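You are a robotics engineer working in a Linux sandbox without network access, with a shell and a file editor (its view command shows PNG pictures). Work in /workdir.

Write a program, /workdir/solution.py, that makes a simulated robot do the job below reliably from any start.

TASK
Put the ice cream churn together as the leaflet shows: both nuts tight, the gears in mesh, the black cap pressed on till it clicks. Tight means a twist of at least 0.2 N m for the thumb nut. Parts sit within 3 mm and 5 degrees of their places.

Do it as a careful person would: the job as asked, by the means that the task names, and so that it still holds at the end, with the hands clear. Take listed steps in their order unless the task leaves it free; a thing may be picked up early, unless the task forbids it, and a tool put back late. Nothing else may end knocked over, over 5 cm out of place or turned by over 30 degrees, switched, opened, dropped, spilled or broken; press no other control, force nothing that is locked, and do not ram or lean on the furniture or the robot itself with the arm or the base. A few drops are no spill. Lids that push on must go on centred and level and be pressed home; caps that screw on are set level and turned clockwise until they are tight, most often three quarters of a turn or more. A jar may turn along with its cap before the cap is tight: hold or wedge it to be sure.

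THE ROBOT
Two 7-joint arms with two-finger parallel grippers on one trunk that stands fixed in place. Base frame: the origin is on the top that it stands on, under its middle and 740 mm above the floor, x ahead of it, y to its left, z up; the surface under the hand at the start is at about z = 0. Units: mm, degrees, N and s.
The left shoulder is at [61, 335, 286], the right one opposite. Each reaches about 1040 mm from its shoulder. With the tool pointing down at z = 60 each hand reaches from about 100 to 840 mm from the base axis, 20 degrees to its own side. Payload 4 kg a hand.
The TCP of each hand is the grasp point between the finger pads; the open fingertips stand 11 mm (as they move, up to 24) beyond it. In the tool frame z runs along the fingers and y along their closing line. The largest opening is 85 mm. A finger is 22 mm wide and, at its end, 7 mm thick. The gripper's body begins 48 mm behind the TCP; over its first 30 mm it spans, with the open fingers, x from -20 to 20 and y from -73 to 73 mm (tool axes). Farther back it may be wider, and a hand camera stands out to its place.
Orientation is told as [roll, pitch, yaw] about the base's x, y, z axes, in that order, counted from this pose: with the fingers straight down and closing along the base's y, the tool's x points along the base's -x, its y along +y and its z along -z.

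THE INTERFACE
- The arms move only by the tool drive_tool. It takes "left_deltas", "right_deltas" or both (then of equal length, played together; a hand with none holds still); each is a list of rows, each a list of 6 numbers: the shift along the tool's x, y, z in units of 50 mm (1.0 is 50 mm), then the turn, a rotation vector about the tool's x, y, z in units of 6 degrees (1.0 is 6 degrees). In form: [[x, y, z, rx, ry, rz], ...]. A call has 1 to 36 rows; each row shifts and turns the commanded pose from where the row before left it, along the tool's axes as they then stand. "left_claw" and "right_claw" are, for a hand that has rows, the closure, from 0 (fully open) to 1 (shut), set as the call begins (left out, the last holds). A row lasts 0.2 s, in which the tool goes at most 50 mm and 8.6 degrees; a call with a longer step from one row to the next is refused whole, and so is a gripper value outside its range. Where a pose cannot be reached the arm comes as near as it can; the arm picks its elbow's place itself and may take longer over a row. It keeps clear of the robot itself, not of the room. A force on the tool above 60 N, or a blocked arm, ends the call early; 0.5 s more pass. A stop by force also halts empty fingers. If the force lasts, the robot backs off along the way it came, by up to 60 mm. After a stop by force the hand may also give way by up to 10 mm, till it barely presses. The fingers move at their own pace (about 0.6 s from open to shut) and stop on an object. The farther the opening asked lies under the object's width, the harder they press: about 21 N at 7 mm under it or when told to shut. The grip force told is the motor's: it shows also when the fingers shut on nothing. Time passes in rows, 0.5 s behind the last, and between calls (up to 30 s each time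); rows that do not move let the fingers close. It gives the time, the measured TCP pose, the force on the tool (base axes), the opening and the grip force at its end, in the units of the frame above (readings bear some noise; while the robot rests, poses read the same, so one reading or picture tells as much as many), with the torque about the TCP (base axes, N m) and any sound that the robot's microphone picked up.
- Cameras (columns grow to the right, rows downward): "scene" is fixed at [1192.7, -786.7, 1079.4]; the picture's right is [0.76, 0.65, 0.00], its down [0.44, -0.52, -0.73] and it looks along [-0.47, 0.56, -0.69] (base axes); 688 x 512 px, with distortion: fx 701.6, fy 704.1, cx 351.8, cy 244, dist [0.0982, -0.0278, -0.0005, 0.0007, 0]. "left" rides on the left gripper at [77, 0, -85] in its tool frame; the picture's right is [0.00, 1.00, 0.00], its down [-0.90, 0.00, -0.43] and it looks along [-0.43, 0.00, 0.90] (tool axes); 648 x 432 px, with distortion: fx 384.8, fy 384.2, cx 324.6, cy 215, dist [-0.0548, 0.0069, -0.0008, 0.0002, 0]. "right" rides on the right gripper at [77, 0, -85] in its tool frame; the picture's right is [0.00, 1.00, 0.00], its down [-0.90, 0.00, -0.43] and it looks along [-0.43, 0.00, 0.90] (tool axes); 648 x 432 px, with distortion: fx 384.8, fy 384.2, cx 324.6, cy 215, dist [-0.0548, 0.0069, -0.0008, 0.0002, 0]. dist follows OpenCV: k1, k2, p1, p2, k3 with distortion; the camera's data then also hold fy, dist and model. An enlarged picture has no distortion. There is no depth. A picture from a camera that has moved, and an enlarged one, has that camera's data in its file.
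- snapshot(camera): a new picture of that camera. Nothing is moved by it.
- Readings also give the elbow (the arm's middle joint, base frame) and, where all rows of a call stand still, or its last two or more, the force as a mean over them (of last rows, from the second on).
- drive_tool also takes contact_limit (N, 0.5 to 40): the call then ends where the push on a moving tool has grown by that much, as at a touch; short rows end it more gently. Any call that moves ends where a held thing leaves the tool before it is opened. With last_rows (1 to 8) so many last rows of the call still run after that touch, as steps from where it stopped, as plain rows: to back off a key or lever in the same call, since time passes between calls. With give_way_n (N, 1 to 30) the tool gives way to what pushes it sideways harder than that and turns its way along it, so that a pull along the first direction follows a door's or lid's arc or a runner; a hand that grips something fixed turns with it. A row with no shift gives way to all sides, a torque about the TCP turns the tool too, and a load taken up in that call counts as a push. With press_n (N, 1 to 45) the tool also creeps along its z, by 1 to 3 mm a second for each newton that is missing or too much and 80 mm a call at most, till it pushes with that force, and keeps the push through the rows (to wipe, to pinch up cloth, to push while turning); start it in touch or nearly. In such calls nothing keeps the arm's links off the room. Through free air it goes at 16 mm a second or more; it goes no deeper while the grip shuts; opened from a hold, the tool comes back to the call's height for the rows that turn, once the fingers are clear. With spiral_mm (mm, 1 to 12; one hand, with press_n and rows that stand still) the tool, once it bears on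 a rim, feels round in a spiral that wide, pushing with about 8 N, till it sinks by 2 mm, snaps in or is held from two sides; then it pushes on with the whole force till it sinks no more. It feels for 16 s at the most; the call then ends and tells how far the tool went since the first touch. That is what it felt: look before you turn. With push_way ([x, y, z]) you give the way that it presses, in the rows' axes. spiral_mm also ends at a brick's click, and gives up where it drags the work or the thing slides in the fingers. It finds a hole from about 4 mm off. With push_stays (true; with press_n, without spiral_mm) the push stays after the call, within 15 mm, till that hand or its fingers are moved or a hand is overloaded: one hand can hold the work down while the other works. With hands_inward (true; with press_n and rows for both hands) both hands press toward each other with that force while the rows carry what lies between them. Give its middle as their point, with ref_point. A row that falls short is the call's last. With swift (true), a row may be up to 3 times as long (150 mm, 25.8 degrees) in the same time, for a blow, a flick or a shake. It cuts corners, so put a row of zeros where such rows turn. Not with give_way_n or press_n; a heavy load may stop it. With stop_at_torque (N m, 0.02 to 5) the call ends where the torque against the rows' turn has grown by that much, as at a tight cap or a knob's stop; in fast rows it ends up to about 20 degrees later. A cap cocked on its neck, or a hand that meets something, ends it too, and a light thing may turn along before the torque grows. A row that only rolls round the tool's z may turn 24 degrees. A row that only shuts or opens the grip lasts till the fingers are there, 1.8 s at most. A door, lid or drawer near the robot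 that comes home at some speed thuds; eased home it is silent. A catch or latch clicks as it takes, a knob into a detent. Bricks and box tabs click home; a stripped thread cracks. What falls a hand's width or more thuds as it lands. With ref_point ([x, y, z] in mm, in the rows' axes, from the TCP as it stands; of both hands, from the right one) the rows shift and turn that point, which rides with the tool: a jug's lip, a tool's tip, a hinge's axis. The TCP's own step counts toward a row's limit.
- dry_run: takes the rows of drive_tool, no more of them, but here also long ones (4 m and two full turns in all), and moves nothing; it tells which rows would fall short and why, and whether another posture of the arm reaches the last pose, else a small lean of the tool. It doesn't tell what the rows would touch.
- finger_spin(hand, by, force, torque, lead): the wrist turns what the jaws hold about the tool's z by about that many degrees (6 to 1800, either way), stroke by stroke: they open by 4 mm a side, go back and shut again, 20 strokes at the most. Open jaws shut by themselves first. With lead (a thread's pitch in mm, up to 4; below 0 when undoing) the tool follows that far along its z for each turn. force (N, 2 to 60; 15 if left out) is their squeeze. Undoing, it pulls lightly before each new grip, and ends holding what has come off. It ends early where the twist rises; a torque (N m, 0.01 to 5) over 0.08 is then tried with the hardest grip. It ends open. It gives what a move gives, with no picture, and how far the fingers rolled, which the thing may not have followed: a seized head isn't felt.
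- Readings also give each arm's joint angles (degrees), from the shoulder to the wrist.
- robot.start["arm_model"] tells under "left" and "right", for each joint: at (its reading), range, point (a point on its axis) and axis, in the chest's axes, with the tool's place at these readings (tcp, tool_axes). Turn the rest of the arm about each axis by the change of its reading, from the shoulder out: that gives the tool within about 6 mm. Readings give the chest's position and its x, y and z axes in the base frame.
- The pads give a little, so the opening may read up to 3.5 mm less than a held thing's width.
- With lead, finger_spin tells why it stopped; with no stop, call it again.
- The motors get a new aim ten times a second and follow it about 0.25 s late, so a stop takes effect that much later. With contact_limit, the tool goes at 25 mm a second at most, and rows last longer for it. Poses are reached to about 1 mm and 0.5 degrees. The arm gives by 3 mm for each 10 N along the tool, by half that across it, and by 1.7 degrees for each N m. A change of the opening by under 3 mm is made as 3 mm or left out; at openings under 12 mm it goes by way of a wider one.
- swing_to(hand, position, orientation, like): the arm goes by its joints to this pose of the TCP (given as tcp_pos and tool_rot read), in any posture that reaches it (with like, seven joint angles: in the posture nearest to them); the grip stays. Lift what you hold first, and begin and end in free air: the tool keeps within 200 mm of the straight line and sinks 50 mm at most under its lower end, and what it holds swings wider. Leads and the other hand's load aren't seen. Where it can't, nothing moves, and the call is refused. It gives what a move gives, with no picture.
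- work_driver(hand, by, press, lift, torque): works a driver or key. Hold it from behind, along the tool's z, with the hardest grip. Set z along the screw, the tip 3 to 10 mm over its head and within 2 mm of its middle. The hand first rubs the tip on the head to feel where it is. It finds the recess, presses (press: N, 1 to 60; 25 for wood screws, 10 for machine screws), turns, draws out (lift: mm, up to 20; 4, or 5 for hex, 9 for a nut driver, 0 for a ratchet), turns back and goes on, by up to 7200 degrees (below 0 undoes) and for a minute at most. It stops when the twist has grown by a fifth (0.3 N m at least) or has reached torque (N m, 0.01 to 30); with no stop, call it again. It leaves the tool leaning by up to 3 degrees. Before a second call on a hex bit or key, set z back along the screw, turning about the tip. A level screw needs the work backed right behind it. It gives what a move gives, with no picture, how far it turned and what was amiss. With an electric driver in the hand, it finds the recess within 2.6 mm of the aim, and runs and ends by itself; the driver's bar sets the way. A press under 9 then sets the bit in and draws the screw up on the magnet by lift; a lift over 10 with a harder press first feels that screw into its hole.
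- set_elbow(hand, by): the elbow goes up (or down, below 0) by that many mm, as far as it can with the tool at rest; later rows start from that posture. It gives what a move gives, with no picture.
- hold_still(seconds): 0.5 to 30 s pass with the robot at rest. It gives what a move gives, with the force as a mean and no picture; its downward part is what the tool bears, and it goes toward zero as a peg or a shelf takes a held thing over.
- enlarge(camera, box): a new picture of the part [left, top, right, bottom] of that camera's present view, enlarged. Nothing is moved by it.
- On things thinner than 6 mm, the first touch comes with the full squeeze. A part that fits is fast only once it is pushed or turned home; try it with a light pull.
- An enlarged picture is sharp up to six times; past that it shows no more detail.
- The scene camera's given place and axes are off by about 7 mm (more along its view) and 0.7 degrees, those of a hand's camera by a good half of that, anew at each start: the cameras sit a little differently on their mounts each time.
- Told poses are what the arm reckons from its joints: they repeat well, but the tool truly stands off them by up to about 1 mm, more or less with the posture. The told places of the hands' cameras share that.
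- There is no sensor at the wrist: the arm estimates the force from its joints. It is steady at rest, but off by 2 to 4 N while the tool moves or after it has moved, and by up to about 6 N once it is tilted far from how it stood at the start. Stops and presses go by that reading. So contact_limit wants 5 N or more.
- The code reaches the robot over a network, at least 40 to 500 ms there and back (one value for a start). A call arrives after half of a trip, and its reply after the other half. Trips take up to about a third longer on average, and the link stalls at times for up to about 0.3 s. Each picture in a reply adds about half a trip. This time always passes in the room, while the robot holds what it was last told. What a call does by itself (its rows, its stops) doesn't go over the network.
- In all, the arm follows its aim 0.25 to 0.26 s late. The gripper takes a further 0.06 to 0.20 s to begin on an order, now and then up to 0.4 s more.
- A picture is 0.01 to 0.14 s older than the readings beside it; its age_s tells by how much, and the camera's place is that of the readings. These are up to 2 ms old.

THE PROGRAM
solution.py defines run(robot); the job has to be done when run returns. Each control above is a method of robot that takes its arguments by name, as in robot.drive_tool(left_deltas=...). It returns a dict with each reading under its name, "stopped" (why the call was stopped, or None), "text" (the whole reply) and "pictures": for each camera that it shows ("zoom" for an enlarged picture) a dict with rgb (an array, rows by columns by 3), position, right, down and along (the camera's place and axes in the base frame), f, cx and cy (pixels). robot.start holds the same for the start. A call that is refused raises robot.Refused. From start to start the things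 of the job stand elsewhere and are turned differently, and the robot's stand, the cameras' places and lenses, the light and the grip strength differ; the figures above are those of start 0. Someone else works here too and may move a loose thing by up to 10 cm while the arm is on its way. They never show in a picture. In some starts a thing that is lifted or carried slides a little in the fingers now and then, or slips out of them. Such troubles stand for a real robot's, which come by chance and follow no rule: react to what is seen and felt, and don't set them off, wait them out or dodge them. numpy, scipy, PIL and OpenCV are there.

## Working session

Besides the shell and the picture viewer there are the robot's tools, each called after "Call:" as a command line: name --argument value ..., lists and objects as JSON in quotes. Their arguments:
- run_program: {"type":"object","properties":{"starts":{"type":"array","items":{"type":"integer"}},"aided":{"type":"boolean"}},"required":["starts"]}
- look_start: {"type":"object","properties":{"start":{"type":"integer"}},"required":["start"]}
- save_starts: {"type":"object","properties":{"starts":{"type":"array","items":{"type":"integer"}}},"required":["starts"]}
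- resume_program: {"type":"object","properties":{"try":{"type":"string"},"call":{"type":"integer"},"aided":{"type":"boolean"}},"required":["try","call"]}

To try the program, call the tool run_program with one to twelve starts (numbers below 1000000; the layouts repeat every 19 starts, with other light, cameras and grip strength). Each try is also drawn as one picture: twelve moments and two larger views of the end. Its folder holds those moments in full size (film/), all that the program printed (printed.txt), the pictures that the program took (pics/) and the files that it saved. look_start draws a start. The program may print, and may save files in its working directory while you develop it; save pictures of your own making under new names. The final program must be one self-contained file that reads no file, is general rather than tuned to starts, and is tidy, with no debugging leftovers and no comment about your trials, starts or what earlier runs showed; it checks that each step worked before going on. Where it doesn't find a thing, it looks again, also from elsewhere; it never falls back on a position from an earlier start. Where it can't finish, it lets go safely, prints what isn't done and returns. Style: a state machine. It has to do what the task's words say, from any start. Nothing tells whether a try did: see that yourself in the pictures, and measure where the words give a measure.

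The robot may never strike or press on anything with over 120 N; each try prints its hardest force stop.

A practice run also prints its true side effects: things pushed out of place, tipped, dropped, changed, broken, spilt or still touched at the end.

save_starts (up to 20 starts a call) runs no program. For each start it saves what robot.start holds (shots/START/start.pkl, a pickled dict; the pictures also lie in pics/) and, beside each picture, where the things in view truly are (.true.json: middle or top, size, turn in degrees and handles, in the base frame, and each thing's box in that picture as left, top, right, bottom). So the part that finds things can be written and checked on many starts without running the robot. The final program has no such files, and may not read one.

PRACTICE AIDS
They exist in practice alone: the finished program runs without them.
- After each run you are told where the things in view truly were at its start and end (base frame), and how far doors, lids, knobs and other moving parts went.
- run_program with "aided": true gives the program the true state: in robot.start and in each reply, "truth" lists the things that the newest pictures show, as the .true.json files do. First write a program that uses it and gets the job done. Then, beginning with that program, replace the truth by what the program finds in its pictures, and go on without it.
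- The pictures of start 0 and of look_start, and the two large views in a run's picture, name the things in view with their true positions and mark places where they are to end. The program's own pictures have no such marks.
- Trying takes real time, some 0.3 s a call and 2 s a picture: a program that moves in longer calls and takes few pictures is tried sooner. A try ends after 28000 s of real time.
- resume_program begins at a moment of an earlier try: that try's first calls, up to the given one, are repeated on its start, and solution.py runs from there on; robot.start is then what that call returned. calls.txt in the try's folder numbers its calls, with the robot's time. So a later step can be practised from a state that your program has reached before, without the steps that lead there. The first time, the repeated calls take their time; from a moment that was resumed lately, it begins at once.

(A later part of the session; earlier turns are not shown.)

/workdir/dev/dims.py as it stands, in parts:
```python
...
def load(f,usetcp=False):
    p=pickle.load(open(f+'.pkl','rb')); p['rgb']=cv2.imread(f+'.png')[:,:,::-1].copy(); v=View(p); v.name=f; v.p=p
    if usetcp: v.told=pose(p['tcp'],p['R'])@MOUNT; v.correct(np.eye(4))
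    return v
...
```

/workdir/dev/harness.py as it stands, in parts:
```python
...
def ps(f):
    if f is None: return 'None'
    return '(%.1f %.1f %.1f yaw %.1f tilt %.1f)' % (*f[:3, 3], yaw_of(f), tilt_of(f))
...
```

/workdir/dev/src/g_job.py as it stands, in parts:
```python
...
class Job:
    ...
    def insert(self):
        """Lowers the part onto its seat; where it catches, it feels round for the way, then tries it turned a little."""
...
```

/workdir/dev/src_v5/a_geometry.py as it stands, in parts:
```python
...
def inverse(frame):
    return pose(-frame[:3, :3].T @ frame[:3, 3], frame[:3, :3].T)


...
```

```bash
cd /workdir/dev; cat src/c_vision.py; cat lib.py t4.py lv.py
```

```text
# ---------------------------------------------------------------- pictures and edge fitting


class Camera:
    """An ideal camera at a pose, with the things known to stand in its way as (shape, frame) pairs."""

    def __init__(self, frame, focal=385.0, centre=(324, 216), size=(648, 432), blockers=()):
        self.focal, self.centre, self.size = float(focal), np.array(centre, float), np.array(size)
        self.blockers = list(blockers)
        self.place(frame)

    def place(self, frame):
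        self.frame, self.from_base, self.eye = frame, inverse(frame), frame[:3, 3]

    def pixels(self, camera_points):
        return camera_points[..., :2] / np.maximum(camera_points[..., 2:], 1.0) * self.focal + self.centre

    def project(self, points):
        return self.pixels(transform(self.from_base, points))

    def inside(self, pixels, margin=2):
        return np.all((pixels >= margin) & (pixels <= self.size - 1 - margin), axis=-1)

    def at_height(self, pixels, z):
        """Where the rays through these pixels meet the level z."""
        flat = (np.asarray(pixels, float) - self.centre) / self.focal
        rays = np.concatenate([flat, np.ones(flat.shape[:-1] + (1,))], -1) @ self.frame[:3, :3].T
        return self.eye + rays * ((z - self.eye[2]) / np.minimum(rays[..., 2:], -1e-3))

    def blocked(self, points, others=()):
        """Which points are hidden by the blockers or by other (shape, frame) pairs."""
        result = np.zeros(len(points), bool)
        if not len(points):
            return result
        lengths = np.linalg.norm(points - self.eye, axis=1)
        rays = (points - self.eye) / lengths[:, None]
        aim = unit(rays.mean(0))
        cone = math.acos(min((rays @ aim).min(), 1))
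        for shape, frame in [*others, *self.blockers]:
            axes = frame[:3, :3]
            eye, way = (self.eye - frame[:3, 3]) @ axes, aim @ axes
            to_middle = shape.middle - eye
            distance = math.sqrt(to_middle @ to_middle)
            if distance < shape.radius or (math.acos(min(way @ to_middle / distance, 1))
                                           < cone + math.asin(shape.radius / distance)):
                result |= shape.hides(eye, rays @ axes, lengths - 0.4, way, cone)
        return result

    def edges(self, shape, frame, most=900):
        """The shape's edge points that this view shows: their indices, and how many points each stands for."""
        placed = self.from_base @ frame
        index = shape.contour(inverse(placed)[:3, 3])
        points = transform(placed, shape.points[index])
        index = index[(points[:, 2] > 20) & self.inside(self.pixels(points), 3)]
        stride = max(len(index) / most, 1)
        index = index[(np.arange(int(len(index) / stride)) * stride).astype(int)]
        return index[~self.blocked(transform(frame, shape.points[index]), [(shape, frame)])], stride

    def trace(self, shape, frame, index, stride):
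        """For edge points: their place in the camera's frame, pixel, normal and length in the picture."""
        placed = self.from_base @ frame
        points = transform(placed, shape.points[index])
        pixels = self.pixels(points)
        along = self.pixels(points + shape.steps[index] @ placed[:3, :3].T) - pixels
        lengths = np.linalg.norm(along, axis=1) + 1e-9
        return points, pixels, along[:, ::-1] * (1, -1) / lengths[:, None], lengths * stride


class View(Camera):
    """An undistorted picture; correction is the camera's true pose in the frame of its told pose."""

    def __init__(self, picture, correction, opening):
        axes = Rotation.from_matrix(np.column_stack([picture["right"], picture["down"], picture["along"]]))
        self.told, self.rgb = pose(picture["position"], axes.as_matrix()), picture["rgb"]
        size = self.rgb.shape[1::-1]
        self.tool = self.told @ inverse(CAMERA_MOUNT)
        self.fingers = finger_shape(round(opening)), self.tool
        super().__init__(self.told @ correction, picture["f"], (picture["cx"], picture["cy"]), size, [self.fingers])
        if picture.get("dist") is not None:
            lens = np.array([[self.focal, 0, self.centre[0]], [0, picture["fy"], self.centre[1]], [0, 0, 1]])
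            ideal = lens.copy()
            ideal[1, 1] = self.focal
            maps = cv2.initUndistortRectifyMap(lens, np.array(picture["dist"], float), None, ideal, size, cv2.CV_32FC1)
            self.rgb = cv2.remap(self.rgb, *maps, cv2.INTER_CUBIC, borderMode=cv2.BORDER_REPLICATE)
        tone = cv2.GaussianBlur((self.rgb.astype(np.float32) / 255 + 0.02) ** 0.8 * 255, (0, 0), 0.9)
        self.slopes = [cv2.Sobel(tone, cv2.CV_32F, dx, 1 - dx, scale=1 / 8) for dx in (1, 0)]
        self.grain = float(np.percentile(np.linalg.norm(self.slopes[0], axis=2)[::4, ::4], 35))
        self.neutral = np.array([95.0, 101.0, 97.0])
        self._maps, self._tints, self._silhouettes = {}, {}, {}

    def silhouette(self, shape, frame):
        key = id(shape), frame.tobytes()
        if key not in self._silhouettes:
            mask = np.zeros(self.rgb.shape[:2], np.uint8)
            triangles = transform(self.from_base @ frame, shape.triangles)
            for corners in self.pixels(triangles[(triangles[..., 2] > 20).all(1)]).round().astype(np.int32):
                cv2.fillConvexPoly(mask, corners, 1)
            self._silhouettes[key] = cv2.dilate(mask, np.ones((5, 5), np.uint8)) > 0
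        return self._silhouettes[key]

    def unblocked(self):
        """The pixels that show none of the blockers."""
        return ~np.any([self.silhouette(*blocker) for blocker in self.blockers], axis=0)

    def balance(self, board):
        """Takes the board's colour for neutral, which evens out the light and the camera's cast."""
        samples = self.rgb[self.silhouette(BOARD.shape, board) & self.unblocked()]
        if len(samples) > 3000:
            self.neutral, self._tints = np.median(samples, 0), {}

    def tint(self, name):
        """The pixels of a named colour or look, as ones."""
        if not self._tints:
            light = cv2.GaussianBlur(self.rgb.astype(np.float32), (0, 0), 0.8) / self.neutral
            logs, bright = np.log(light + 0.06), light.max(2)
            red, blue = logs[..., 0] - logs[..., 1], logs[..., 2] - logs[..., 1]
            grey = (np.abs(red - 0.11) < 0.06) & (np.abs(blue - 0.02) < 0.075)
            around = cv2.morphologyEx(bright, cv2.MORPH_CLOSE, np.ones((29, 29), np.uint8))
            self._tints = {"green": (red < -0.15) & (blue < 0), "blue": (blue > 0.22) & (red < -0.1),
                           "red": (red > 0.5) & (blue > -0.4), "brass": (red + blue < -0.17) & (red > 0.05),
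                           "cream": (np.abs(red - 0.15) < 0.07) & (blue < -0.14) & (red + blue < -0.02),
                           "white": grey & (bright > 1.5), "grey": grey & (bright > 0.4), "dark": bright < 0.33,
                           "black": (bright < 0.45 * np.minimum(around, 1)) & (np.abs(red + blue) < 0.3) & (red < 0.3),
                           "wood": (red > 0.2) & (blue < -0.2) & (np.abs(red + blue) < 0.12),
                           "paper": (np.abs(red - 0.13) < 0.06) & (np.abs(blue + 0.04) < 0.07) & (bright > 0.8),
                           "edges": np.linalg.norm(np.hypot(*self.slopes), axis=2) > 12}
        return self._tints[name].astype(np.float32)

    def brightness(self, points):
        columns, rows = np.clip(self.project(points), 0, self.size - 1).round().astype(int).T
        return float(self.rgb[rows, columns].mean())

    def _saturate(self, slope):
        return slope ** 2 / (slope ** 2 + (1.5 + 2.5 * self.grain) ** 2)

    def nearest_edges(self, pixels, normals, reach):
        """For each pixel, the offset along its normal to the likeliest edge, and that edge's clearness."""
        offsets = np.arange(-int(reach) - 2, int(reach) + 3, dtype=np.float32)
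        probes = (pixels[:, None] + normals[:, None] * offsets[:, None]).astype(np.float32)
        gx, gy = (cv2.remap(slope, probes[..., 0], probes[..., 1], cv2.INTER_LINEAR) for slope in self.slopes)
        nx, ny = normals.T.astype(np.float32)[:, :, None, None]
        across = np.linalg.norm(gx * nx + gy * ny, axis=2)
        along = np.linalg.norm(gx * ny - gy * nx, axis=2)
        before, here, after = across[:, :-2], across[:, 1:-1], across[:, 2:]
        clear = self._saturate(np.maximum(here - 1.5 * along[:, 1:-1], 0)) * ((here >= before) & (here > after))
        best = np.argmax(clear * here ** 0.25 * np.exp(-(offsets[1:-1] / (reach + 0.5)) ** 2), axis=1)
        rows = np.arange(len(best))
        before, here, after = before[rows, best], here[rows, best], after[rows, best]
        fraction = 0.5 * (before - after) / np.minimum(before - 2 * here + after, -1e-6)
        return offsets[1:-1][best] + np.clip(fraction, -0.5, 0.5), clear[rows, best]

    def edge_maps(self, reach):
        """For eight directions of the normal: how clear and near an edge is at each pixel."""
        if reach not in self._maps:
            gx, gy = self.slopes
            kernel = cv2.getStructuringElement(cv2.MORPH_ELLIPSE, (2 * int(reach * 0.6) + 1,) * 2)
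            maps = []
            for angle in np.arange(8) * np.pi / 8:
                nx, ny = float(np.cos(angle)), float(np.sin(angle))
                slope = np.linalg.norm(gx * nx + gy * ny, axis=2) - np.linalg.norm(gx * ny - gy * nx, axis=2)
                clear = cv2.dilate(self._saturate(np.maximum(slope, 0) * 0.7), kernel)
                clear = cv2.GaussianBlur(clear, (0, 0), reach * 0.45)
                maps.append(clear - 0.5 * cv2.blur(clear, (8 * reach + 1,) * 2))
            self._maps[reach] = np.array(maps, np.float16)
        return self._maps[reach]


def nudged(frame, centre, step):
    """The frame after a small shift and a small turn (radians) about a centre."""
    rotation = cv2.Rodrigues(np.asarray(step[3:], float))[0]
    return pose(rotation @ (frame[:3, 3] - centre) + centre + step[:3], rotation @ frame[:3, :3])


def edge_rows(view, shape, frame, edges, reach):
    """Matches edge points to the picture: their places, pixel gradients (base frame), misses and weights."""
    points, pixels, normals, lengths = view.trace(shape, frame, *edges)
    misses, clear = view.nearest_edges(pixels, normals, reach)
    depth = points[:, 2:]
    gradients = np.column_stack([normals, -(normals * points[:, :2] / depth).sum(1)]) * view.focal / depth
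    weights = clear * np.minimum(lengths, 12) / 12
    return transform(view.frame, points), gradients @ view.frame[:3, :3].T, misses, weights


def robust_step(jacobian, misses, weights, stiffness, pull):
    """A Gauss-Newton step that discounts outliers; the prior's stiffness pulls the step toward pull."""
    step = np.zeros(jacobian.shape[1])
    for _ in range(4):
        trust = weights / (1 + (misses - jacobian @ step) ** 2) ** 2
        normal = jacobian.T @ (jacobian * trust[:, None]) + stiffness
        step = np.linalg.solve(normal, jacobian.T @ (trust * misses) + stiffness @ pull)
    return step


def fit_together(sights, frame, reaches, shift=(20, 20, 20), swivel=(20, 20, 20), prior=None, axes=np.eye(3)):
    """Refines the pose that the shapes share on the pictures' edges; sights are (shape, view) pairs.

    The reaches are search distances in mm, coarse to fine. shift (mm) and swivel (degrees) tell how far
    the pose may stray from the prior along and about the given axes."""
    prior, middle = frame if prior is None else prior, sights[0][0].middle
    both = np.kron(np.eye(2), axes)
    stiffness = both @ np.diag(1 / np.concatenate([shift, np.radians(swivel)]) ** 2) @ both.T
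    for reach in reaches:
        visible = [view.edges(shape, frame) for shape, view in sights]
        for _ in range(2):
            centre = transform(frame, middle)
            rows = []
            for (shape, view), edges in zip(sights, visible):
                if len(edges[0]):
                    pixel_reach = np.clip(reach * view.focal / np.linalg.norm(centre - view.eye), 1.5, 45)
                    points, gradients, misses, weights = edge_rows(view, shape, frame, edges, pixel_reach)
                    jacobian = np.hstack([gradients, np.cross(points - centre, gradients)])
                    scale = max(0.35 * pixel_reach, 0.6)
                    rows.append((jacobian / scale, misses / scale, weights))
            if not rows:
                return frame
            pull = np.concatenate([transform(prior, middle) - centre,
                                   np.radians(turn_vector(prior[:3, :3] @ frame[:3, :3].T))])
            frame = nudged(frame, centre, robust_step(*(np.concatenate(part) for part in zip(*rows)), stiffness, pull))
    return frame


def fit(shape, frame, views, reaches, *limits, **options):
    return fit_together([(shape, view) for view in views], frame, reaches, *limits, **options)


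def agreement(shape, frame, views, tolerance=0.25):
    """The share of the shape's visible edges that the pictures confirm, and their length in mm."""
    confirmed = total = 0.0
    for view in views:
        edges = view.edges(shape, frame)
        if len(edges[0]):
            points, pixels, normals, lengths = view.trace(shape, frame, *edges)
            scale = view.focal / np.median(points[:, 2])
            allowed = max(tolerance * scale, 1.0)
            misses, clear = view.nearest_edges(pixels, normals, 1.5 * allowed)
            confirmed += (lengths * clear * np.exp(-0.5 * (misses / allowed) ** 2)).sum() / scale
            total += lengths.sum() / scale
    return confirmed / max(total, 1e-9), confirmed


def scan(shape, frame, views, offsets, reach):
    """How well the edges match for each shift of the pose, and their length; reach (mm) is the miss tolerated."""
    scores, total = np.zeros(len(offsets)), 1e-9
    for view in views:
        edges = view.edges(shape, frame, 260)
        if len(edges[0]) < 8:
            continue
        points, _, normals, lengths = view.trace(shape, frame, *edges)
        scale = view.focal / points[:, 2].mean()
        bins = np.round(np.arctan2(normals[:, 1], normals[:, 0]) * 8 / np.pi).astype(np.int32) % 8
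        maps = view.edge_maps(int(min((2, 3, 4, 6, 9, 13, 19), key=lambda n: abs(n - reach * scale))))
        x, y, z = points.T.astype(np.float32)[:, None] + (offsets @ view.frame[:3, :3]).T.astype(np.float32)[..., None]
        z = np.float32(view.focal) / np.maximum(z, 1)
        columns, rows = (np.clip(flat * z + np.float32(centre + 0.5), 0, int(size) - 1).astype(np.int32)
                         for flat, centre, size in zip((x, y), view.centre, view.size))
        scores += maps[bins, rows, columns].astype(np.float32) @ (lengths / scale).astype(np.float32)
        total += lengths.sum() / scale
    return scores / total, total


def peaks(places, scores, count, apart):
    """The best-scoring places that lie some way apart."""
    chosen, scores = [], np.array(scores, float)
    while len(chosen) < count and np.isfinite(scores).any():
        chosen.append(places[np.argmax(scores)])
        scores[np.linalg.norm(places - chosen[-1], axis=1) < apart] = -np.inf
    return chosen
import glob,sys,os,json,pickle,time
for _f in sorted(glob.glob('/workdir/dev/src/*.py')): exec(compile(open(_f).read(),_f,'exec'))
exec(open('/workdir/dev/harness.py').read().replace("open('log.txt', 'w', buffering=1)","sys.stdout"))
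from mont import mont
def pic(d,n):
    calls=[l.split() for l in open(d+'/calls.txt')]; shots=[int(c[0]) for c in calls if c[-1] in ('enlarge','snapshot')]
    fs=sorted((f for f in glob.glob(f'{d}/pics/*.png') if not os.path.basename(f).startswith('000_')),key=lambda f:int(os.path.basename(f).split('_')[0]))
    f=fs[shots.index(n)]; p=json.load(open(f[:-4]+'.json')); p['rgb']=cv2.imread(f)[:,:,::-1].copy(); return p
def dataset(d):
    D=pickle.load(open(d+'/data.pkl','rb')); out=[]
    for tag,side,n,tool,w in D['views']:
        v=View(pic(d,n),D['cal'][side],w); v.tag=tag; v.side=side; out.append(v)
    return D,out
class FakeRobot:
    Refused=KeyError
    def __init__(s,n): s.start=pickle.load(open(f'/workdir/shots/{n%19}/start.pkl','rb'))
def load_job(run,call):
    d='/workdir/runs/'+run.replace(':','_start'); C=pickle.load(open(d+'/ckpt.pkl','rb'))
    c=C[max(k for k in C if k<=call)]; job=Job(FakeRobot(int(run.split(':')[1])))
    src=open('/workdir/dev/trace.py').read(); i=src.index('def restore_state'); j=src.index('STATES ='); exec(src[i:j],globals())
    restore_state(job,c)
    for h in job.hands:
        h.told=h.tool; h.roll=float(h.posture(h.tool)[2]); h.width=c['hands'][job.hands.index(h)].get('width',85.)
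    print('loaded',c['n'],c['state']); return job
import sys; sys.path.insert(0,'/workdir/dev')
from lib import *
import copy
def views_of(run,calls,job):
    d='/workdir/runs/'+run.replace(':','_start'); out=[]
    L=open(d+'/log.txt').read()
    for n in calls:
        p=pic(d,n)
        # which hand: nearest reading before
        import re
        side=[m for m in re.finditer(r"\[(\d+) [^\]]*\]\s+drive_tool \{'(left|right)_deltas",L) if int(m[1])<n][-1][2]
        h=job.hands[side=='right']
        out.append(View(p,h.correction,0))
    for v in job.staged(out): v.balance(job.board.frame)
    return out
def snaps(run,a,k):
    d='/workdir/runs/'+run.replace(':','_start')
    return [int(c[0]) for c in (l.split() for l in open(d+'/calls.txt')) if c[-1]=='snapshot' and int(c[0])>a][:k]
if __name__=='__main__':
    for run,call,kind,spots in (('013:100',61,CANISTER,[('grey',42,35),('grey',60,30),('grey',42,45)]),('013:110',int(sys.argv[1]),PADDLE,[('cream',5,25),('cream',15,25),('cream',65,20)])):
        job=load_job(run,call)
        for k in (2,3,5):
            V=views_of(run,snaps(run,call,k),job)
            for tint,h,r in spots:
                K=copy.copy(kind); K.tint=tint; K.spot=(h,r)
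                print(run,k,tint,h,r,np.round(seeds(K,job.staged(V),job.board.frame,4))[:,:2].tolist())
import sys,re
d=sys.argv[1]; a=int(sys.argv[2]) if len(sys.argv)>2 else 0; b=int(sys.argv[3]) if len(sys.argv)>3 else 10**9
mode=sys.argv[4] if len(sys.argv)>4 else ''
import glob
lastn=lastk=None
kindof=lambda t:t.split()[1].split('_')[-1]
d=glob.glob('/workdir/runs/'+d.replace(':','_start'))[0]
for l in open(d+'/log.txt'):
    m=re.match(r'\[(\d+) (\d+)s r(\d+) c(\d+)\]\s*(.*)',l)
    if not m:
        if a<=n<=b and not re.match(r'(left_|right_|chest|fingers|strokes|stopped)',l): print(l.rstrip()[:200])
        continue
    n=int(m[1]); t=m[5]
    if not a<=n<=b: continue
    if t.startswith('time_s'): continue
    if t.startswith('TRACK') and n==lastn and kindof(t)==lastk: continue
    lastn,lastk=n,(kindof(t) if t.startswith('TRACK') else '')
    t=re.sub(r'stopped in row .{0,20}: the force on the tool changed.*?(tool got|measured one)','TOUCH',t)
    t=re.sub(r'^(TRACK|HELD) (\d+)_\d+_(track|held)_',r'\1 \2 ',t)
    call=re.match(r'(drive_tool|set_elbow|finger_spin|hold_still|swing_to)',t)
    special=call and re.search(r'stopped|heard|contact|press|finger_spin|reach',t)
    if 'a' not in mode and ((call and not special) or t.startswith('RECOG') and 'r' not in mode): continue
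    if t.startswith('STATE') and not t.startswith(('STATE approach','STATE survey')) and 'a' not in mode: continue
    t=re.sub(r"'(left|right)_deltas': ",'n',t); t=re.sub(r"'(left|right)_claw': ",'claw ',t); t=t.replace('drive_tool ','').replace("'",'').replace('; the commanded pose is now the measured one','').replace('freezer block','block').replace('freezerblock','block')
    t=re.sub(r' j \[.*?\]','',t) if 'j' not in mode else t
    t=re.sub(r'push_way: \[.*?\]','',t); t=re.sub(r'\s+',' ',t).replace(', ',' ').replace('[ ','[').replace(' ]',']')
    print(f'{n} {m[2]}s'+(f' r{m[3]} c{m[4]}' if 't' in mode else ''),t[:int(330)])
```

```bash
cd /workdir/dev; cat harness.py trace.py; python3 lv.py 018:123 0 80 a | cut -c1-260
```

```text
# ================================================================ DEV ONLY
import os, pickle, time, json
np.set_printoptions(suppress=True, precision=2, linewidth=200)
LOGF = open('log.txt', 'w', buffering=1)
class Spy:
    def __init__(s, robot):
        s.r = robot; s.start = robot.start; s.Refused = robot.Refused; s.n = 0; s.t = robot.start['time_s']; s.t0 = time.time(); s.truth = robot.start.get('truth')
    def __getattr__(s, name):
        f = getattr(s.r, name)
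        def g(**k):
            try: r = f(**k)
            except s.r.Refused as e:
                s.n += 1; log('REFUSED', name, e); raise
            s.n += 1
            s.t = r.get('time_s', s.t)
            if 'truth' in r: s.truth = r['truth']
            if name not in ('snapshot', 'enlarge'):
                side = k.get('hand') or ('left' if 'left_deltas' in k else 'right')
                o = {a: (len(b) if a.endswith('deltas') else (round(b, 2) if isinstance(b, float) else b)) for a, b in k.items()}
                skip = ('left_', 'right_', 'chest', 'time_s', 'text', 'pictures', 'truth', 'stopped')
                ex = {a: b for a, b in r.items() if not a.startswith(skip) and 'joints allow' not in a}
                log('   ', name, o, *[r.get(side + '_' + q) for q in ('tcp_pos', 'tool_rot', 'wrist_force', 'width')], 'j', (r.get(side + '_joint angles') or [])[5:], r['stopped'] or '', ex or '')
            return r
        return g
SPY = None
def log(*a):
    print(f'[{SPY.n} {SPY.t:.0f}s r{time.time() - SPY.t0:.0f} c{time.process_time():.0f}]' if SPY else '', *a, file=LOGF)
def ps(f):
    if f is None: return 'None'
    return '(%.1f %.1f %.1f yaw %.1f tilt %.1f)' % (*f[:3, 3], yaw_of(f), tilt_of(f))
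NAMES = {'steel canister': CANISTER, 'freezer block': BLOCK, 'churn paddle': PADDLE, 'white canister lid': LID, 'red bridge': BRIDGE, 'small gear': GEAR,
         'crank gear': CRANK, 'thumb nut': NUT, 'pin cap': CAP, 'churn pail': PAIL, 'ice cream churn leaflet': LEAFLET}
def truth_things(truth):
    out = []
    for t in truth:
        k = NAMES.get(t['name'])
        if k is None: continue
        R = turn(Z, t['yaw']) @ turn(X, t['tilt'])
        f = pose(np.array(t['centre']) - R @ k.shape.middle, R)
        if k is LEAFLET: f = upright((*t['centre'][:2], 0), t['yaw'])
        out.append(Thing(k, f))
        if k is PAIL: out.append(Thing(BOARD, f))
    return out
def overlay(name, view, items, scale=1):
    im = cv2.resize(view.rgb[:, :, ::-1], None, fx=scale, fy=scale, interpolation=cv2.INTER_CUBIC)
    im = (255 * (im / 255.) ** 0.8).astype(np.uint8)
    for sh, fr in items:
        if fr is None: continue
        idx = view.edges(sh, fr)
        if len(idx[0]) == 0: continue
        for q in view.trace(sh, fr, *idx)[1]:
            cv2.circle(im, (int((q[0] + .5) * scale * 16 - 8), int((q[1] + .5) * scale * 16 - 8)), 14, (255, 0, 255), -1, cv2.LINE_AA, 4)
    if name: cv2.imwrite(name + '.jpg', im)
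    return im


# ---- DEV: tracing, overlays, checkpoints
DEV = json.load(open('/workdir/dev/dev.json'))
os.makedirs('ov', exist_ok=True)
OVN = [0]
def save_ov(tag, views, sighting):
    ims = []
    for v in views[:3]:
        im = overlay(None, v, [(sighting.kind.shape, sighting.frame)])
        ims.append(cv2.resize(im, (648, 432), interpolation=cv2.INTER_AREA))
    OVN[0] += 1
    name = '%03d_%d_%s_%s' % (OVN[0], SPY.n, tag, sighting.kind.name.replace(' ', ''))
    if ims: cv2.imwrite('ov_' + name + '.jpg', np.hstack(ims), [cv2.IMWRITE_JPEG_QUALITY, 85])
    return name
def diff(a, b):
    return 'd=%s r=%s' % (b[:3, 3] - a[:3, 3], turn_vector(b[:3, :3] @ a[:3, :3].T))
_track, _recognise, _track_held, _is_gone = track, recognise, track_held, is_gone
QUIET = [False]
def track(kind, frame, views, *a, **k):
    s = _track(kind, frame, views, *a, **k)
    if not QUIET[0]: log('TRACK', save_ov('track', views, s), 'match %.2f len %.0f' % (s.match, s.length), ps(s.frame), diff(frame, s.frame))
    return s
def is_gone(thing, view):
    QUIET[0] = True; r = _is_gone(thing, view); QUIET[0] = False
    if r: log('GONE', save_ov('gone', [view], Sighting(thing.kind, thing.frame, [view])))
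    return r
def recognise(kind, place, views, *a, **k):
    s = _recognise(kind, place, views, *a, **k)
    log('RECOG', save_ov('recog', views, s) if len(views) <= 2 and s.match > .3 else kind.name, place, 'match %.2f len %.0f merit %.0f' % (s.match, s.length, s.merit), ps(s.frame))
    return s
def track_held(kind, hold, view):
    s = _track_held(kind, hold, view); h = inverse(view.tool) @ s.frame
    log('HELD', save_ov('held', [view], s), 'match %.2f len %.0f' % (s.match, s.length), 'tool axes', diff(hold, h), 'hold', h[:3, 3])
    return s
CK = {}
def snapshot_state(job, name):
    idx = lambda t: None if t is None else job.parts.index(t)
    p = job.plan
    return dict(state=name, n=SPY.n, things=[(t.frame, t.home) for t in [job.pail, job.board, job.leaflet] + job.parts], hand=job.hands.index(job.hand),
        hands=[dict(correction=h.correction, calibrated=h.calibrated, width=h.width, tool=h.tool, hold=h.hold, load=idx(h.load)) for h in job.hands],
        plan=p and dict(vars(p), hand=job.hands.index(p.hand), thing=idx(p.thing)), last_seen=job.last_seen)
def restore_state(job, c):
    for t, (f, home) in zip([job.pail, job.board, job.leaflet] + job.parts, c['things']): t.frame, t.home = f, home
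    job.hand = job.hands[c['hand']]; job.last_seen = c['last_seen']
    for h, d in zip(job.hands, c['hands']):
        vars(h).update(d); h.load = None if d['load'] is None else job.parts[d['load']]
    if c['plan']:
        job.plan = Plan.__new__(Plan); job.plan.hold = inverse(c['plan']['grip']); vars(job.plan).update(c['plan'], hand=job.hands[c['plan']['hand']], thing=job.parts[c['plan']['thing']])
STATES = [n for n in 'get_ready survey choose approach grasp carry set_down align insert tighten press_home let_go snap_cap drag verify recover inspect_seat finish give_up put_back'.split() if hasattr(Job, n)]
DROPPED = set()
def forced_drop(job):
    p, h = job.plan, job.hand
    i = job.parts.index(p.thing)
    if i in DROPPED or not p.final or p.thing.kind.name not in DEV.get('drop', {}): return
    DROPPED.add(i)
    rnd = np.random.default_rng([i, DEV.get('seed', 0), int(abs(job.board.frame[0, 3]) * 100)])
    most, tilt, share = DEV['drop'][p.thing.kind.name]
    if rnd.random() > share: return
    rise, a, t = rnd.uniform(0, most), rnd.uniform(0, 360), rnd.uniform(0.3, 1) * tilt
    goal = pose(h.tool[:3, 3] + rise * Z, turn(heading(a), t) @ h.tool[:3, :3])
    if not np.isfinite(h.strain(goal)): goal = raised(h.tool, 1)
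    log('DROP', p.thing.kind.name, 'rise %.0f tilt %.0f' % (rise, t))
    h.move([raised(h.tool, goal[2, 3] - h.tool[2, 3] + .1), goal], 20.)
    load, h.load = h.load, None
    h.set_opening(min(p.width + 15, 85)); h.drive([h.tool] * 3); h.load = load
    raise Slipped('forced drop')
def wrap_state(name):
    f = getattr(Job, name)
    def g(self):
        if name == 'get_ready' and DEV.get('resume'):
            C = pickle.load(open(DEV['resume'] + '/ckpt.pkl', 'rb')); c = C[DEV['call']]
            restore_state(self, c); SPY.n = c['n']; log('RESUMED', c['state'])
            return getattr(self, DEV.get('state') or c['state'])
        CK[SPY.n] = snapshot_state(self, name); pickle.dump(CK, open('ckpt.pkl', 'wb'))
        p = self.plan
        log('STATE', name, *(['plan', p.hand.side, p.thing.kind.name, 'final' if p.final else 'REST', 'from', ps(p.thing.frame), 'lean %.0f' % angle_between((p.thing.frame @ p.grip)[:3, 2], -Z), 'grip', p.grip[:3, 3], 'goal', ps(p.goal)] if name == 'approach' else [p.thing.kind.name] if p else []))
        if name == 'choose' and sum(t.home for t in self.parts) >= DEV.get('stop_after', 99): return None
        if name == 'choose':
            for t in self.parts:
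                if t.kind.name in DEV.get('skip', ()) and t.frame is not None and not t.home: t.home = True
            if self.setbacks > DEV.get('max_setbacks', 99):
                t = [t for t in self.parts if not t.home][0]
                if t.kind in (NUT, BLOCK, GEAR) and t.frame is not None and DEV.get('go_on'): log('DEV SKIP', t.kind.name); t.home = True; self.setbacks = self.regrasps = 0
                else: log('DEV STOP'); return None
        if self.setbacks > DEV.get('max_setbacks', 99) + 2 or SPY.t > DEV.get('max_time', 1e9): log('DEV STOP'); return None
        if name == 'choose' and SPY.truth and p and self.setbacks:
            log('TRUTH', [(t['name'], t['centre'], t['yaw'], t['tilt']) for t in SPY.truth if NAMES.get(t['name']) is p.thing.kind])
        try:
            if name == 'carry': forced_drop(self)
            return f(self)
        except (Trouble, self.robot.Refused) as e:
            log('TROUBLE', name, e); raise
        except Exception:
            import traceback; log('CRASH', traceback.format_exc()); print('CRASH', traceback.format_exc()[-400:]); return None
    g.__name__ = name; setattr(Job, name, g)
for _n in STATES: wrap_state(_n)
def run(robot):
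    global SPY
    if DEV.get('resume') and 'arm_model' not in robot.start:
        robot.start['arm_model'] = pickle.load(open('/workdir/shots/0/start.pkl', 'rb'))['arm_model']
    SPY = Spy(robot)
    Job(SPY).run()
    log('END')
0 0s STATE get_ready
1 2s {n5} [431.6 -157.1 380.3] [0.0 0.0 0.1] [-0.7 0.0 -0.5] 85.1 
2 4s {n5} [428.4 165.1 379.8] [0.0 0.0 0.0] [0.7 1.6 1.1] 85.1 
3 12s {n36} [401.0 -548.7 380.0] [0.1 -0.2 97.7] [-0.6 -1.2 0.6] 85.1 
4 13s {n3} [400.0 -560.5 379.9] [0.1 -0.1 90.2] [0.4 0.2 0.1] 85.1 
4 13s STATE survey
5 15s {n6} [420.3 59.5 379.9] [0.1 0.1 0.0] [0.5 1.7 1.0] 85.1 
6 17s set_elbow {hand: left by: 31.21} [420.3 59.5 379.8] [0.0 0.1 0.0] [1.3 1.4 0.9] 85.1 
7 18s {n1 claw 0.0} [420.3 59.5 379.8] [0.0 0.0 0.0] [1.2 1.5 0.9] 85.1 
10 20s {n1 claw 0.6} [420.3 59.5 379.8] [0.0 0.1 0.0] [1.4 1.5 0.9] 33.6 
11 21s {n2} [420.3 59.5 379.8] [0.0 0.1 0.0] [1.3 1.6 0.8] 33.6 
13 24s {n1 claw 1.0} [420.3 59.5 379.8] [0.0 0.1 0.0] [1.5 1.4 0.7] 0.0 
14 24s RECOG 001_14_recog_pail [526.67 46.67 76.] match 0.56 len 1752 merit 910 (525.8 30.9 10.9 yaw 44.9 tilt 0.2)
14 24s RECOG pail [643.33 -46.67 76.] match 0.09 len 143 merit -688 (619.6 3.0 11.6 yaw 0.8 tilt 1.4)
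14 24s TRACK 002 pail match 0.55 len 1747 (525.9 31.1 11.0 yaw 44.9 tilt 0.0) d=[0.09 0.23 -0.] r=[-0.01 0.01 -0.02]
15 34s {n36} [633.1 215.5 379.8] [0.0 0.0 -97.5] [0.6 1.8 0.9] 0.0 
16 36s {n3} [639.1 220.3 379.3] [-0.1 0.1 -90.2] [0.7 1.1 1.6] 0.0 
18 40s {n14} [300.5 -99.9 379.0] [0.1 0.3 -134.8] [1.6 0.8 0.4] 0.0 
20 44s {n15} [640.6 220.3 378.7] [0.0 0.0 -45.1] [1.4 0.7 0.0] 0.0 
22 48s {n9} [539.5 59.7 380.9] [0.2 -0.1 -89.9] [1.1 1.3 -0.3] 0.0 
23 48s RECOG pail [503.33 23.33 76.] match 0.58 len 5933 merit 3404 (525.2 30.9 11.6 yaw 44.9 tilt 0.3)
23 48s RECOG pail [643.33 0. 76.] match 0.09 len 683 merit -3630 (638.0 32.3 11.6 yaw 130.3 tilt 2.3)
23 48s TRACK 004 pail match 0.57 len 7181 (525.4 30.7 11.1 yaw 44.9 tilt 0.1) d=[0.16 -0.18 0.15] r=[0.01 0.13 0.01]
24 58s {n11} [420.6 382.1 378.9] [-0.1 0.0 -45.3] [0.6 0.2 0.5] 0.0 
25 58s RECOG block [425.33 -198. 66.] match 0.61 len 873 merit 533 (435.3 -206.2 12.6 yaw 44.6 tilt 0.4)
25 58s RECOG block [308. -66. 66.] match 0.58 len 940 merit 530 (324.6 -84.6 13.8 yaw 36.0 tilt 0.1)
25 58s RECOG block [374. -36.67 66.] match 0.64 len 1008 merit 665 (391.4 -52.9 12.7 yaw 45.7 tilt 0.1)
25 58s RECOG block [484. -139.33 66.] match 0.70 len 819 merit 610 (489.3 -152.5 13.8 yaw -134.9 tilt 0.4)
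25 58s RECOG bridge [662. 121.33 26.] match 0.71 len 1966 merit 1496 (655.9 119.1 21.2 yaw -45.0 tilt 1.6)
25 58s RECOG canister [214. -216. 116.] match 0.61 len 795 merit 847 (212.9 -211.3 12.1 yaw 2.2 tilt 0.7)
25 58s RECOG paddle [674.11 256.81 81.15] match 0.49 len 1118 merit 428 (673.2 257.0 12.2 yaw 45.4 tilt 0.8)
25 58s RECOG lid [421.67 -280. 21.] match 0.14 len 97 merit -252 (440.2 -287.5 28.0 yaw 1.5 tilt 16.5)
25 58s RECOG lid [328.33 -198.33 21.] match 0.06 len 89 merit -726 (356.3 -214.4 28.2 yaw 1.3 tilt 10.5)
25 58s RECOG lid [503.33 268.33 21.] match 0.18 len 189 merit -333 (476.7 285.3 0.1 yaw -0.2 tilt 4.5)
25 58s RECOG lid [421.67 -280. 21.] match 0.10 len 88 merit -371 (438.8 -290.7 37.8 yaw 0.3 tilt 177.3)
25 58s RECOG lid [328.33 -198.33 21.] match 0.07 len 130 merit -985 (338.1 -220.3 41.9 yaw -77.2 tilt 152.0)
25 58s RECOG lid [503.33 268.33 21.] match 0.18 len 366 merit -640 (480.8 246.6 41.8 yaw 118.0 tilt 147.2)
26 75s {n9} [398.1 560.4 379.4] [0.2 0.0 -89.6] [2.1 1.1 1.3] 0.0 
27 76s {n1 claw 0.0} [400.0 -560.2 380.1] [0.1 -0.1 90.2] [0.1 0.2 0.1] 85.1 
30 78s {n1 claw 0.6} [400.0 -560.2 380.1] [0.1 -0.1 90.2] [0.2 0.1 -0.1] 34.4 
31 80s {n2} [400.0 -560.2 380.1] [0.1 -0.1 90.2] [0.3 0.2 0.0] 34.4 
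33 83s {n8 claw 0.0} [344.7 -390.1 242.5] [-0.1 0.2 120.3] [0.2 -0.1 -1.3] 84.7 
35 86s {n8 claw 0.0} [442.7 -255.5 229.0] [9.2 -11.9 149.2] [-0.2 -0.6 -0.3] 84.7 
36 86s RECOG crank gear [428.67 -286. 17.] match 0.07 len 101 merit -763 (407.4 -306.4 29.4 yaw 141.1 tilt 15.6)
36 86s RECOG crank gear [428.67 -286. 17.] match 0.06 len 85 merit -757 (415.1 -294.6 28.2 yaw 66.2 tilt 144.1)
37 98s {n8 claw 0.0} [647.9 -358.9 227.6] [0.0 -0.1 120.1] [0.8 0.6 0.4] 84.7 
39 102s {n12 claw 0.0} [561.1 -439.3 240.9] [-18.8 -8.2 61.5] [1.0 1.2 -0.4] 84.7 
40 102s RECOG crank gear [671.33 -398.67 17.] match 0.03 len 50 merit -530 (667.7 -389.8 31.7 yaw 50.0 tilt 17.5)
40 102s RECOG crank gear [671.33 -398.67 17.] match 0.04 len 56 merit -594 (673.9 -379.8 37.7 yaw -144.1 tilt 140.5)
41 113s {n9} [400.1 -561.8 381.0] [0.1 -0.3 89.9] [0.1 0.3 0.0] 84.7 
42 116s {n10 claw 0.0} [507.7 355.9 272.5] [-2.4 0.9 -119.7] [-1.6 0.1 5.7] 86.5 stopped in row 10 (left hand): the force on the tool passed its limit at 74 N (the readings are from after the stop) {stops so far: 1 the hardest at 74 N}
42 116s TROUBLE survey the left arm was stopped: stopped in row 10 (left hand): the force on the tool passed its limit at 74 N (the readings are from after the stop)
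42 116s STATE recover
43 117s {n2} [508.4 355.9 273.0] [-1.7 0.9 -119.7] [-0.7 1.0 4.0] 86.5 {stops so far: 1 the hardest at 74 N}
43 117s STATE choose
43 117s STATE approach plan left canister final from (212.9 -211.3 12.1 yaw 2.2 tilt 0.7) lean 1 grip [19.8 34.29 121.41] goal (525.4 30.7 21.1 yaw 44.9 tilt 0.0)
44 122s {n16 claw 0.68} [247.0 -152.9 180.1] [0.4 0.1 155.8] [0.3 2.5 0.0] 26.8 {stops so far: 1 the hardest at 74 N}
46 124s {n2} [233.5 -175.6 177.8] [0.5 -0.6 152.4] [0.4 -0.1 1.1] 26.8 {stops so far: 1 the hardest at 74 N}
47 124s TRACK 007 canister match 0.66 len 526 (214.4 -210.8 11.2 yaw 3.3 tilt 0.1) d=[1.46 0.49 -0.86] r=[0.35 -0.64 1.13]
47 124s STATE grasp canister
48 128s {n13 contact_limit: 6.0} [232.8 -174.5 132.1] [-0.2 0.2 152.9] [-0.1 1.8 1.8] 26.8 {stops so far: 1 the hardest at 74 N}
49 130s {n1 claw 1.0} [232.8 -174.6 132.3] [-0.1 0.2 152.9] [0.0 1.6 1.9] 4.4 {stops so far: 1 the hardest at 74 N}
50 132s {n6} [232.3 -175.0 167.5] [-0.3 0.2 152.9] [0.7 1.2 -2.1] 4.4 {stops so far: 1 the hardest at 74 N}
50 132s STATE carry canister
50 132s DROP canister rise 33 tilt 12
51 134s {n7} [232.3 -174.3 200.2] [6.5 10.4 153.7] [0.4 1.2 -1.7] 4.4 {stops so far: 1 the hardest at 74 N}
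52 136s {n1 claw 0.77} [232.3 -174.4 200.1] [6.5 10.4 153.7] [0.6 1.1 0.5] 19.9 {stops so far: 1 the hardest at 74 N}
53 137s {n3} [232.3 -174.4 200.0] [6.5 10.4 153.7] [0.7 1.0 0.5] 19.9 {stops so far: 1 the hardest at 74 N}
53 137s TROUBLE carry forced drop
53 137s STATE recover canister
54 139s {n8} [227.5 -166.6 244.3] [6.5 10.4 153.7] [0.3 0.9 0.4] 19.9 {stops so far: 1 the hardest at 74 N}
54 139s STATE choose canister
54 139s TRUTH [(steel canister [232.0 -233.0 69.0] -47.0 0)]
54 139s STATE survey canister
55 143s {n13} [299.3 -99.1 379.6] [0.3 0.1 -135.2] [0.5 -0.3 1.0] 19.9 {stops so far: 1 the hardest at 74 N}
56 144s {n1 claw 1.0} [299.3 -99.2 379.6] [0.3 0.1 -135.3] [0.5 -0.4 1.1] 0.0 {stops so far: 1 the hardest at 74 N}
58 148s {n15} [419.7 -99.4 380.6] [-0.1 0.0 135.0] [0.6 1.5 2.1] 0.0 {stops so far: 1 the hardest at 74 N}
59 148s RECOG 008_59_recog_pail [526.67 70. 76.] match 0.59 len 2193 merit 1266 (526.0 31.6 11.2 yaw 45.0 tilt 0.2)
59 148s RECOG pail [503.33 -70. 76.] match 0.10 len 363 merit -1629 (456.3 -41.2 11.2 yaw 86.2 tilt 1.2)
59 148s TRACK 009 pail match 0.59 len 2228 (526.2 31.6 11.0 yaw 45.0 tilt 0.0) d=[0.25 0.01 0.01] r=[0.04 0.01 -0.04]
59 148s RECOG 012_59_recog_canister [238. -240. 116.] match 0.67 len 888 merit 989 (230.8 -232.7 10.7 yaw 0.1 tilt 0.4)
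60 158s {n22} [398.6 560.6 378.2] [0.0 -0.2 -90.0] [1.1 -0.3 1.4] 0.0 {stops so far: 1 the hardest at 74 N}
61 162s {n12 claw 0.0} [271.0 -257.2 292.4] [0.0 -0.3 150.1] [-0.7 -0.2 0.6] 84.7 {stops so far: 1 the hardest at 74 N}
63 165s {n12 claw 0.0} [206.7 -114.3 272.1] [0.3 -0.1 -150.2] [0.6 1.0 0.7] 84.7 {stops so far: 1 the hardest at 74 N}
64 165s RECOG 013_64_recog_canister [231.16 -232.93 68.19] match 0.68 len 1131 merit 1178 (232.0 -231.5 11.1 yaw -3.5 tilt 0.2)
64 165s RECOG 014_64_recog_lid [351.67 -315. 21.] match 0.82 len 652 merit 563 (355.6 -320.5 10.2 yaw 0.2 tilt 1.0)
65 170s {n8 claw 0.0} [307.9 -207.9 220.8] [-0.5 0.0 179.9] [1.1 0.1 1.4] 84.7 {stops so far: 1 the hardest at 74 N}
67 173s {n8 claw 0.0} [387.0 -339.6 222.9] [0.0 0.4 149.9] [-0.4 0.8 0.7] 84.7 {stops so far: 1 the hardest at 74 N}
68 173s RECOG 015_68_recog_lid [355.73 -320.32 23.73] match 0.71 len 770 merit 581 (356.8 -319.0 10.9 yaw -3.5 tilt 0.1)
69 178s {n12 claw 0.0} [347.3 -42.2 223.4] [6.8 -13.6 -150.9] [-0.4 -2.2 -0.3] 84.7 {stops so far: 1 the hardest at 74 N}
71 181s {n11 claw 0.0} [227.0 27.1 226.5] [-8.4 -12.5 -89.3] [2.5 -1.6 0.9] 84.7 {stops so far: 1 the hardest at 74 N}
72 183s set_elbow {hand: right by: 29.08} [226.9 27.1 226.1] [-8.4 -12.5 -89.3] [1.1 -0.6 1.5] 84.7 {stops so far: 1 the hardest at 74 N}
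73 183s RECOG crank gear [307.33 34.67 17.] match 0.10 len 116 merit -482 (327.3 49.9 8.5 yaw -107.7 tilt 10.5)
73 183s RECOG crank gear [307.33 34.67 17.] match 0.10 len 135 merit -578 (318.2 51.3 27.7 yaw 178.8 tilt 143.2)
74 200s {n28} [401.7 -560.8 379.8] [-0.3 -0.2 90.2] [1.0 -0.5 -0.8] 84.7 {stops so far: 1 the hardest at 74 N}
75 203s {n12 claw 0.0} [485.9 299.1 236.8] [-11.0 -10.1 -148.3] [-3.4 11.8 21.4] 86.8 {stops so far: 1 the hardest at 74 N}
77 207s {n10 claw 0.0} [501.1 124.7 261.3] [5.4 17.0 -176.8] [0.8 7.4 26.7] 85.1 {stops so far: 1 the hardest at 74 N}
78 207s RECOG crank gear [532.67 234. 17.] match 0.13 len 205 merit -621 (527.6 235.5 -2.0 yaw -160.8 tilt 5.4)
78 207s RECOG crank gear [532.67 234. 17.] match 0.16 len 250 merit -537 (528.9 217.2 47.3 yaw 83.6 tilt 136.2)
79 218s {n6 claw 0.0} [547.7 114.6 251.9] [-0.7 4.0 -179.9] [-5.4 -8.4 32.5] 86.1 {stops so far: 1 the hardest at 74 N}
```

```bash
cd /workdir/dev; cat > t8.py <<'E'
import sys; sys.path.insert(0,'/workdir/dev')
from t4 import *
import re
# leaflet found vs truth for all runs
def true_leaflet(n):
    for f in glob.glob(f'/workdir/shots/{n%19}/pics/*scene*.true.json')+glob.glob(f'/workdir/shots/{n%19}/*scene*.true.json'):
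        T=json.load(open(f))
        T=T if isinstance(T,list) else T.get('things',T)
        for t in T:
            if 'leaflet' in t['name']: return t
for d in sorted(glob.glob('/workdir/runs/01[138]_start*')):
    n=int(d.split('start')[1])
    C=pickle.load(open(d+'/ckpt.pkl','rb'))
    for k in sorted(C):
        f=C[k]['things'][2][0]
        if f is not None:
            b=C[k]['things'][1][0]
            t=true_leaflet(n)
            print(d[-12:],n%19,'board',ps(b),'leaflet',ps(f),'rel',np.round((inverse(b)@f)[:2,3]),'true',t and (t['centre'],t['yaw']))
            break
E
python3 t8.py; ls /workdir/shots/0 /workdir/shots/0/pics
```

```text
/011_start19 0 board (498.1 46.2 10.9 yaw 89.9 tilt 0.0) leaflet (233.9 73.1 -0.1 yaw 85.5 tilt 0.0) rel [ 26. 264.] true ([236.0, 71.0, 133.0], 86.0)
/011_start20 1 board (552.4 45.5 11.2 yaw 90.3 tilt 0.0) leaflet (282.1 16.3 0.3 yaw 82.9 tilt 0.1) rel [-28. 270.] true ([279.0, 16.0, 133.0], 83.0)
/011_start21 2 board (549.7 45.7 11.0 yaw 90.0 tilt 0.0) leaflet (301.2 -61.7 0.0 yaw 86.3 tilt 0.1) rel [-108.  249.] true ([301.0, -61.0, 133.0], 86.0)
/011_start22 3 board (500.3 -54.7 11.0 yaw 90.1 tilt 0.0) leaflet (211.4 -9.2 0.0 yaw 92.7 tilt 0.0) rel [ 46. 289.] true ([212.0, -8.0, 133.0], 92.0)
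/011_start26 7 board (549.7 94.2 11.2 yaw 89.8 tilt 0.0) leaflet (248.7 109.4 0.2 yaw 85.7 tilt 0.0) rel [ 14. 301.] true ([247.0, 89.0, 133.0], 86.0)
/011_start27 8 board (551.3 45.0 11.2 yaw 90.0 tilt 0.0) leaflet (259.0 -28.0 0.2 yaw 96.4 tilt 0.1) rel [-73. 292.] true ([259.0, -43.0, 133.0], 96.0)
/011_start30 11 board (499.8 -55.8 11.1 yaw 89.8 tilt 0.0) leaflet (187.2 -25.3 0.1 yaw 99.6 tilt 0.0) rel [ 29. 313.] true ([217.0, -25.0, 133.0], 91.0)
/011_start31 12 board (550.1 45.2 11.1 yaw 90.0 tilt 0.0) leaflet (290.8 6.0 0.1 yaw 86.5 tilt 0.1) rel [-39. 259.] true ([290.0, 6.0, 133.0], 86.0)
/011_start32 13 board (527.5 31.3 11.3 yaw 45.1 tilt 0.0) leaflet (396.8 291.9 0.4 yaw 49.0 tilt 0.2) rel [ 92. 277.] true ([396.0, 293.0, 133.0], 49.0)
/011_start33 14 board (464.0 33.2 11.0 yaw 135.2 tilt 0.0) leaflet (253.3 -153.5 -0.0 yaw 143.8 tilt 0.1) rel [ 18. 281.] true ([251.0, -154.0, 133.0], 144.0)
/011_start34 15 board (528.0 33.3 11.1 yaw 45.0 tilt 0.0) leaflet (356.4 275.4 0.2 yaw 59.2 tilt 0.1) rel [ 50. 293.] true None
/011_start36 17 board (549.1 -3.8 11.2 yaw 90.1 tilt 0.0) leaflet (249.3 15.0 0.2 yaw 78.2 tilt 0.0) rel [ 19. 300.] true ([250.0, 16.0, 133.0], 78.0)
013_start100 5 board (499.8 45.6 11.0 yaw 90.1 tilt 0.0) leaflet (196.9 46.0 0.0 yaw 93.3 tilt 0.1) rel [  1. 303.] true ([197.0, 45.0, 133.0], 94.0)
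013_start101 6 board (450.2 -5.4 11.1 yaw 90.1 tilt 0.0) leaflet (205.2 62.3 0.2 yaw 91.5 tilt 0.1) rel [ 68. 245.] true ([207.0, 64.0, 133.0], 92.0)
013_start102 7 board (549.9 94.2 11.1 yaw 89.7 tilt 0.0) leaflet (249.6 104.4 0.1 yaw 85.5 tilt 0.0) rel [  8. 300.] true ([247.0, 89.0, 133.0], 86.0)
013_start103 8 board (550.8 45.8 11.1 yaw 90.1 tilt 0.0) leaflet (258.7 -43.1 0.1 yaw 95.8 tilt 0.1) rel [-88. 292.] true ([259.0, -43.0, 133.0], 96.0)
013_start104 9 board (527.6 32.4 11.2 yaw 45.0 tilt 0.0) leaflet (379.9 255.6 0.2 yaw 48.2 tilt 0.1) rel [ 53. 262.] true ([379.0, 255.0, 133.0], 48.0)
013_start105 10 board (499.5 45.8 11.1 yaw 90.0 tilt 0.0) leaflet (245.5 7.6 0.1 yaw 90.1 tilt 0.1) rel [-38. 254.] true ([247.0, 6.0, 133.0], 91.0)
013_start106 11 board (500.0 -55.0 11.1 yaw 90.2 tilt 0.0) leaflet (140.2 -257.3 0.1 yaw 66.2 tilt 0.0) rel [-201.  361.] true ([217.0, -25.0, 133.0], 91.0)
013_start107 12 board (549.0 45.0 11.0 yaw 90.0 tilt 0.0) leaflet (289.6 5.8 0.0 yaw 86.5 tilt 0.2) rel [-39. 259.] true ([290.0, 6.0, 133.0], 86.0)
013_start108 13 board (527.7 32.8 10.8 yaw 45.0 tilt 0.0) leaflet (396.7 293.1 -0.1 yaw 48.9 tilt 0.0) rel [ 91. 277.] true ([396.0, 293.0, 133.0], 49.0)
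013_start109 14 board (462.9 32.0 11.0 yaw 134.9 tilt 0.0) leaflet (251.5 -154.2 0.0 yaw 143.7 tilt 0.1) rel [ 17. 281.] true ([251.0, -154.0, 133.0], 144.0)
013_start110 15 board (527.9 32.0 11.1 yaw 45.2 tilt 0.0) leaflet (355.7 307.7 0.1 yaw 64.7 tilt 0.0) rel [ 74. 316.] true None
013_start111 16 board (500.8 -2.9 11.0 yaw 90.2 tilt 0.0) leaflet (128.8 203.9 0.0 yaw 113.0 tilt 0.0) rel [208. 371.] true ([220.0, -25.0, 133.0], 83.0)
018_start112 17 board (549.9 -5.2 10.8 yaw 90.0 tilt 0.0) leaflet (250.7 15.8 -0.1 yaw 78.1 tilt 0.1) rel [ 21. 299.] true ([250.0, 16.0, 133.0], 78.0)
018_start113 18 board (450.6 -4.9 11.1 yaw 90.1 tilt 0.0) leaflet (168.5 -47.9 0.1 yaw 87.3 tilt 0.2) rel [-42. 282.] true ([167.0, -47.0, 133.0], 87.0)
018_start114 0 board (500.4 44.9 11.1 yaw 90.1 tilt 0.0) leaflet (236.4 72.1 0.1 yaw 85.8 tilt 0.0) rel [ 28. 264.] true ([236.0, 71.0, 133.0], 86.0)
018_start115 1 board (550.8 44.6 11.2 yaw 89.9 tilt 0.0) leaflet (280.3 15.9 0.3 yaw 82.9 tilt 0.0) rel [-29. 270.] true ([279.0, 16.0, 133.0], 83.0)
018_start116 2 board (551.2 45.2 11.2 yaw 89.9 tilt 0.0) leaflet (302.5 -60.7 0.3 yaw 86.2 tilt 0.1) rel [-106.  249.] true ([301.0, -61.0, 133.0], 86.0)
018_start117 3 board (501.3 -55.8 10.9 yaw 90.2 tilt 0.0) leaflet (212.4 -1.8 -0.1 yaw 93.0 tilt 0.0) rel [ 55. 289.] true ([212.0, -8.0, 133.0], 92.0)
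018_start118 4 board (549.7 -54.8 10.9 yaw 90.0 tilt 0.0) leaflet (256.6 -39.8 0.0 yaw 80.4 tilt 0.0) rel [ 15. 293.] true ([257.0, -40.0, 133.0], 80.0)
018_start119 5 board (500.9 45.0 11.2 yaw 90.1 tilt 0.0) leaflet (198.4 44.7 0.2 yaw 94.4 tilt 0.1) rel [  0. 303.] true ([197.0, 45.0, 133.0], 94.0)
018_start120 6 board (450.7 -4.5 11.3 yaw 90.0 tilt 0.0) leaflet (208.4 64.8 0.3 yaw 92.0 tilt 0.0) rel [ 69. 242.] true ([207.0, 64.0, 133.0], 92.0)
018_start121 7 board (550.1 95.6 11.4 yaw 90.0 tilt 0.0) leaflet (248.7 105.3 0.4 yaw 85.7 tilt 0.0) rel [ 10. 301.] true ([247.0, 89.0, 133.0], 86.0)
018_start122 8 board (549.5 44.8 11.0 yaw 90.1 tilt 0.0) leaflet (256.9 -43.5 0.1 yaw 95.7 tilt 0.1) rel [-88. 293.] true ([259.0, -43.0, 133.0], 96.0)
018_start123 9 board (525.4 30.7 11.1 yaw 44.9 tilt 0.0) leaflet (340.4 260.8 0.1 yaw 53.6 tilt 0.0) rel [ 32. 294.] true ([379.0, 255.0, 133.0], 48.0)
/workdir/shots/0:
pics
start.pkl

/workdir/shots/0/pics:
000_left.json
000_left.png
000_left.true.json
000_right.json
000_right.png
000_right.true.json
000_scene.json
000_scene.png
000_scene.true.json
```

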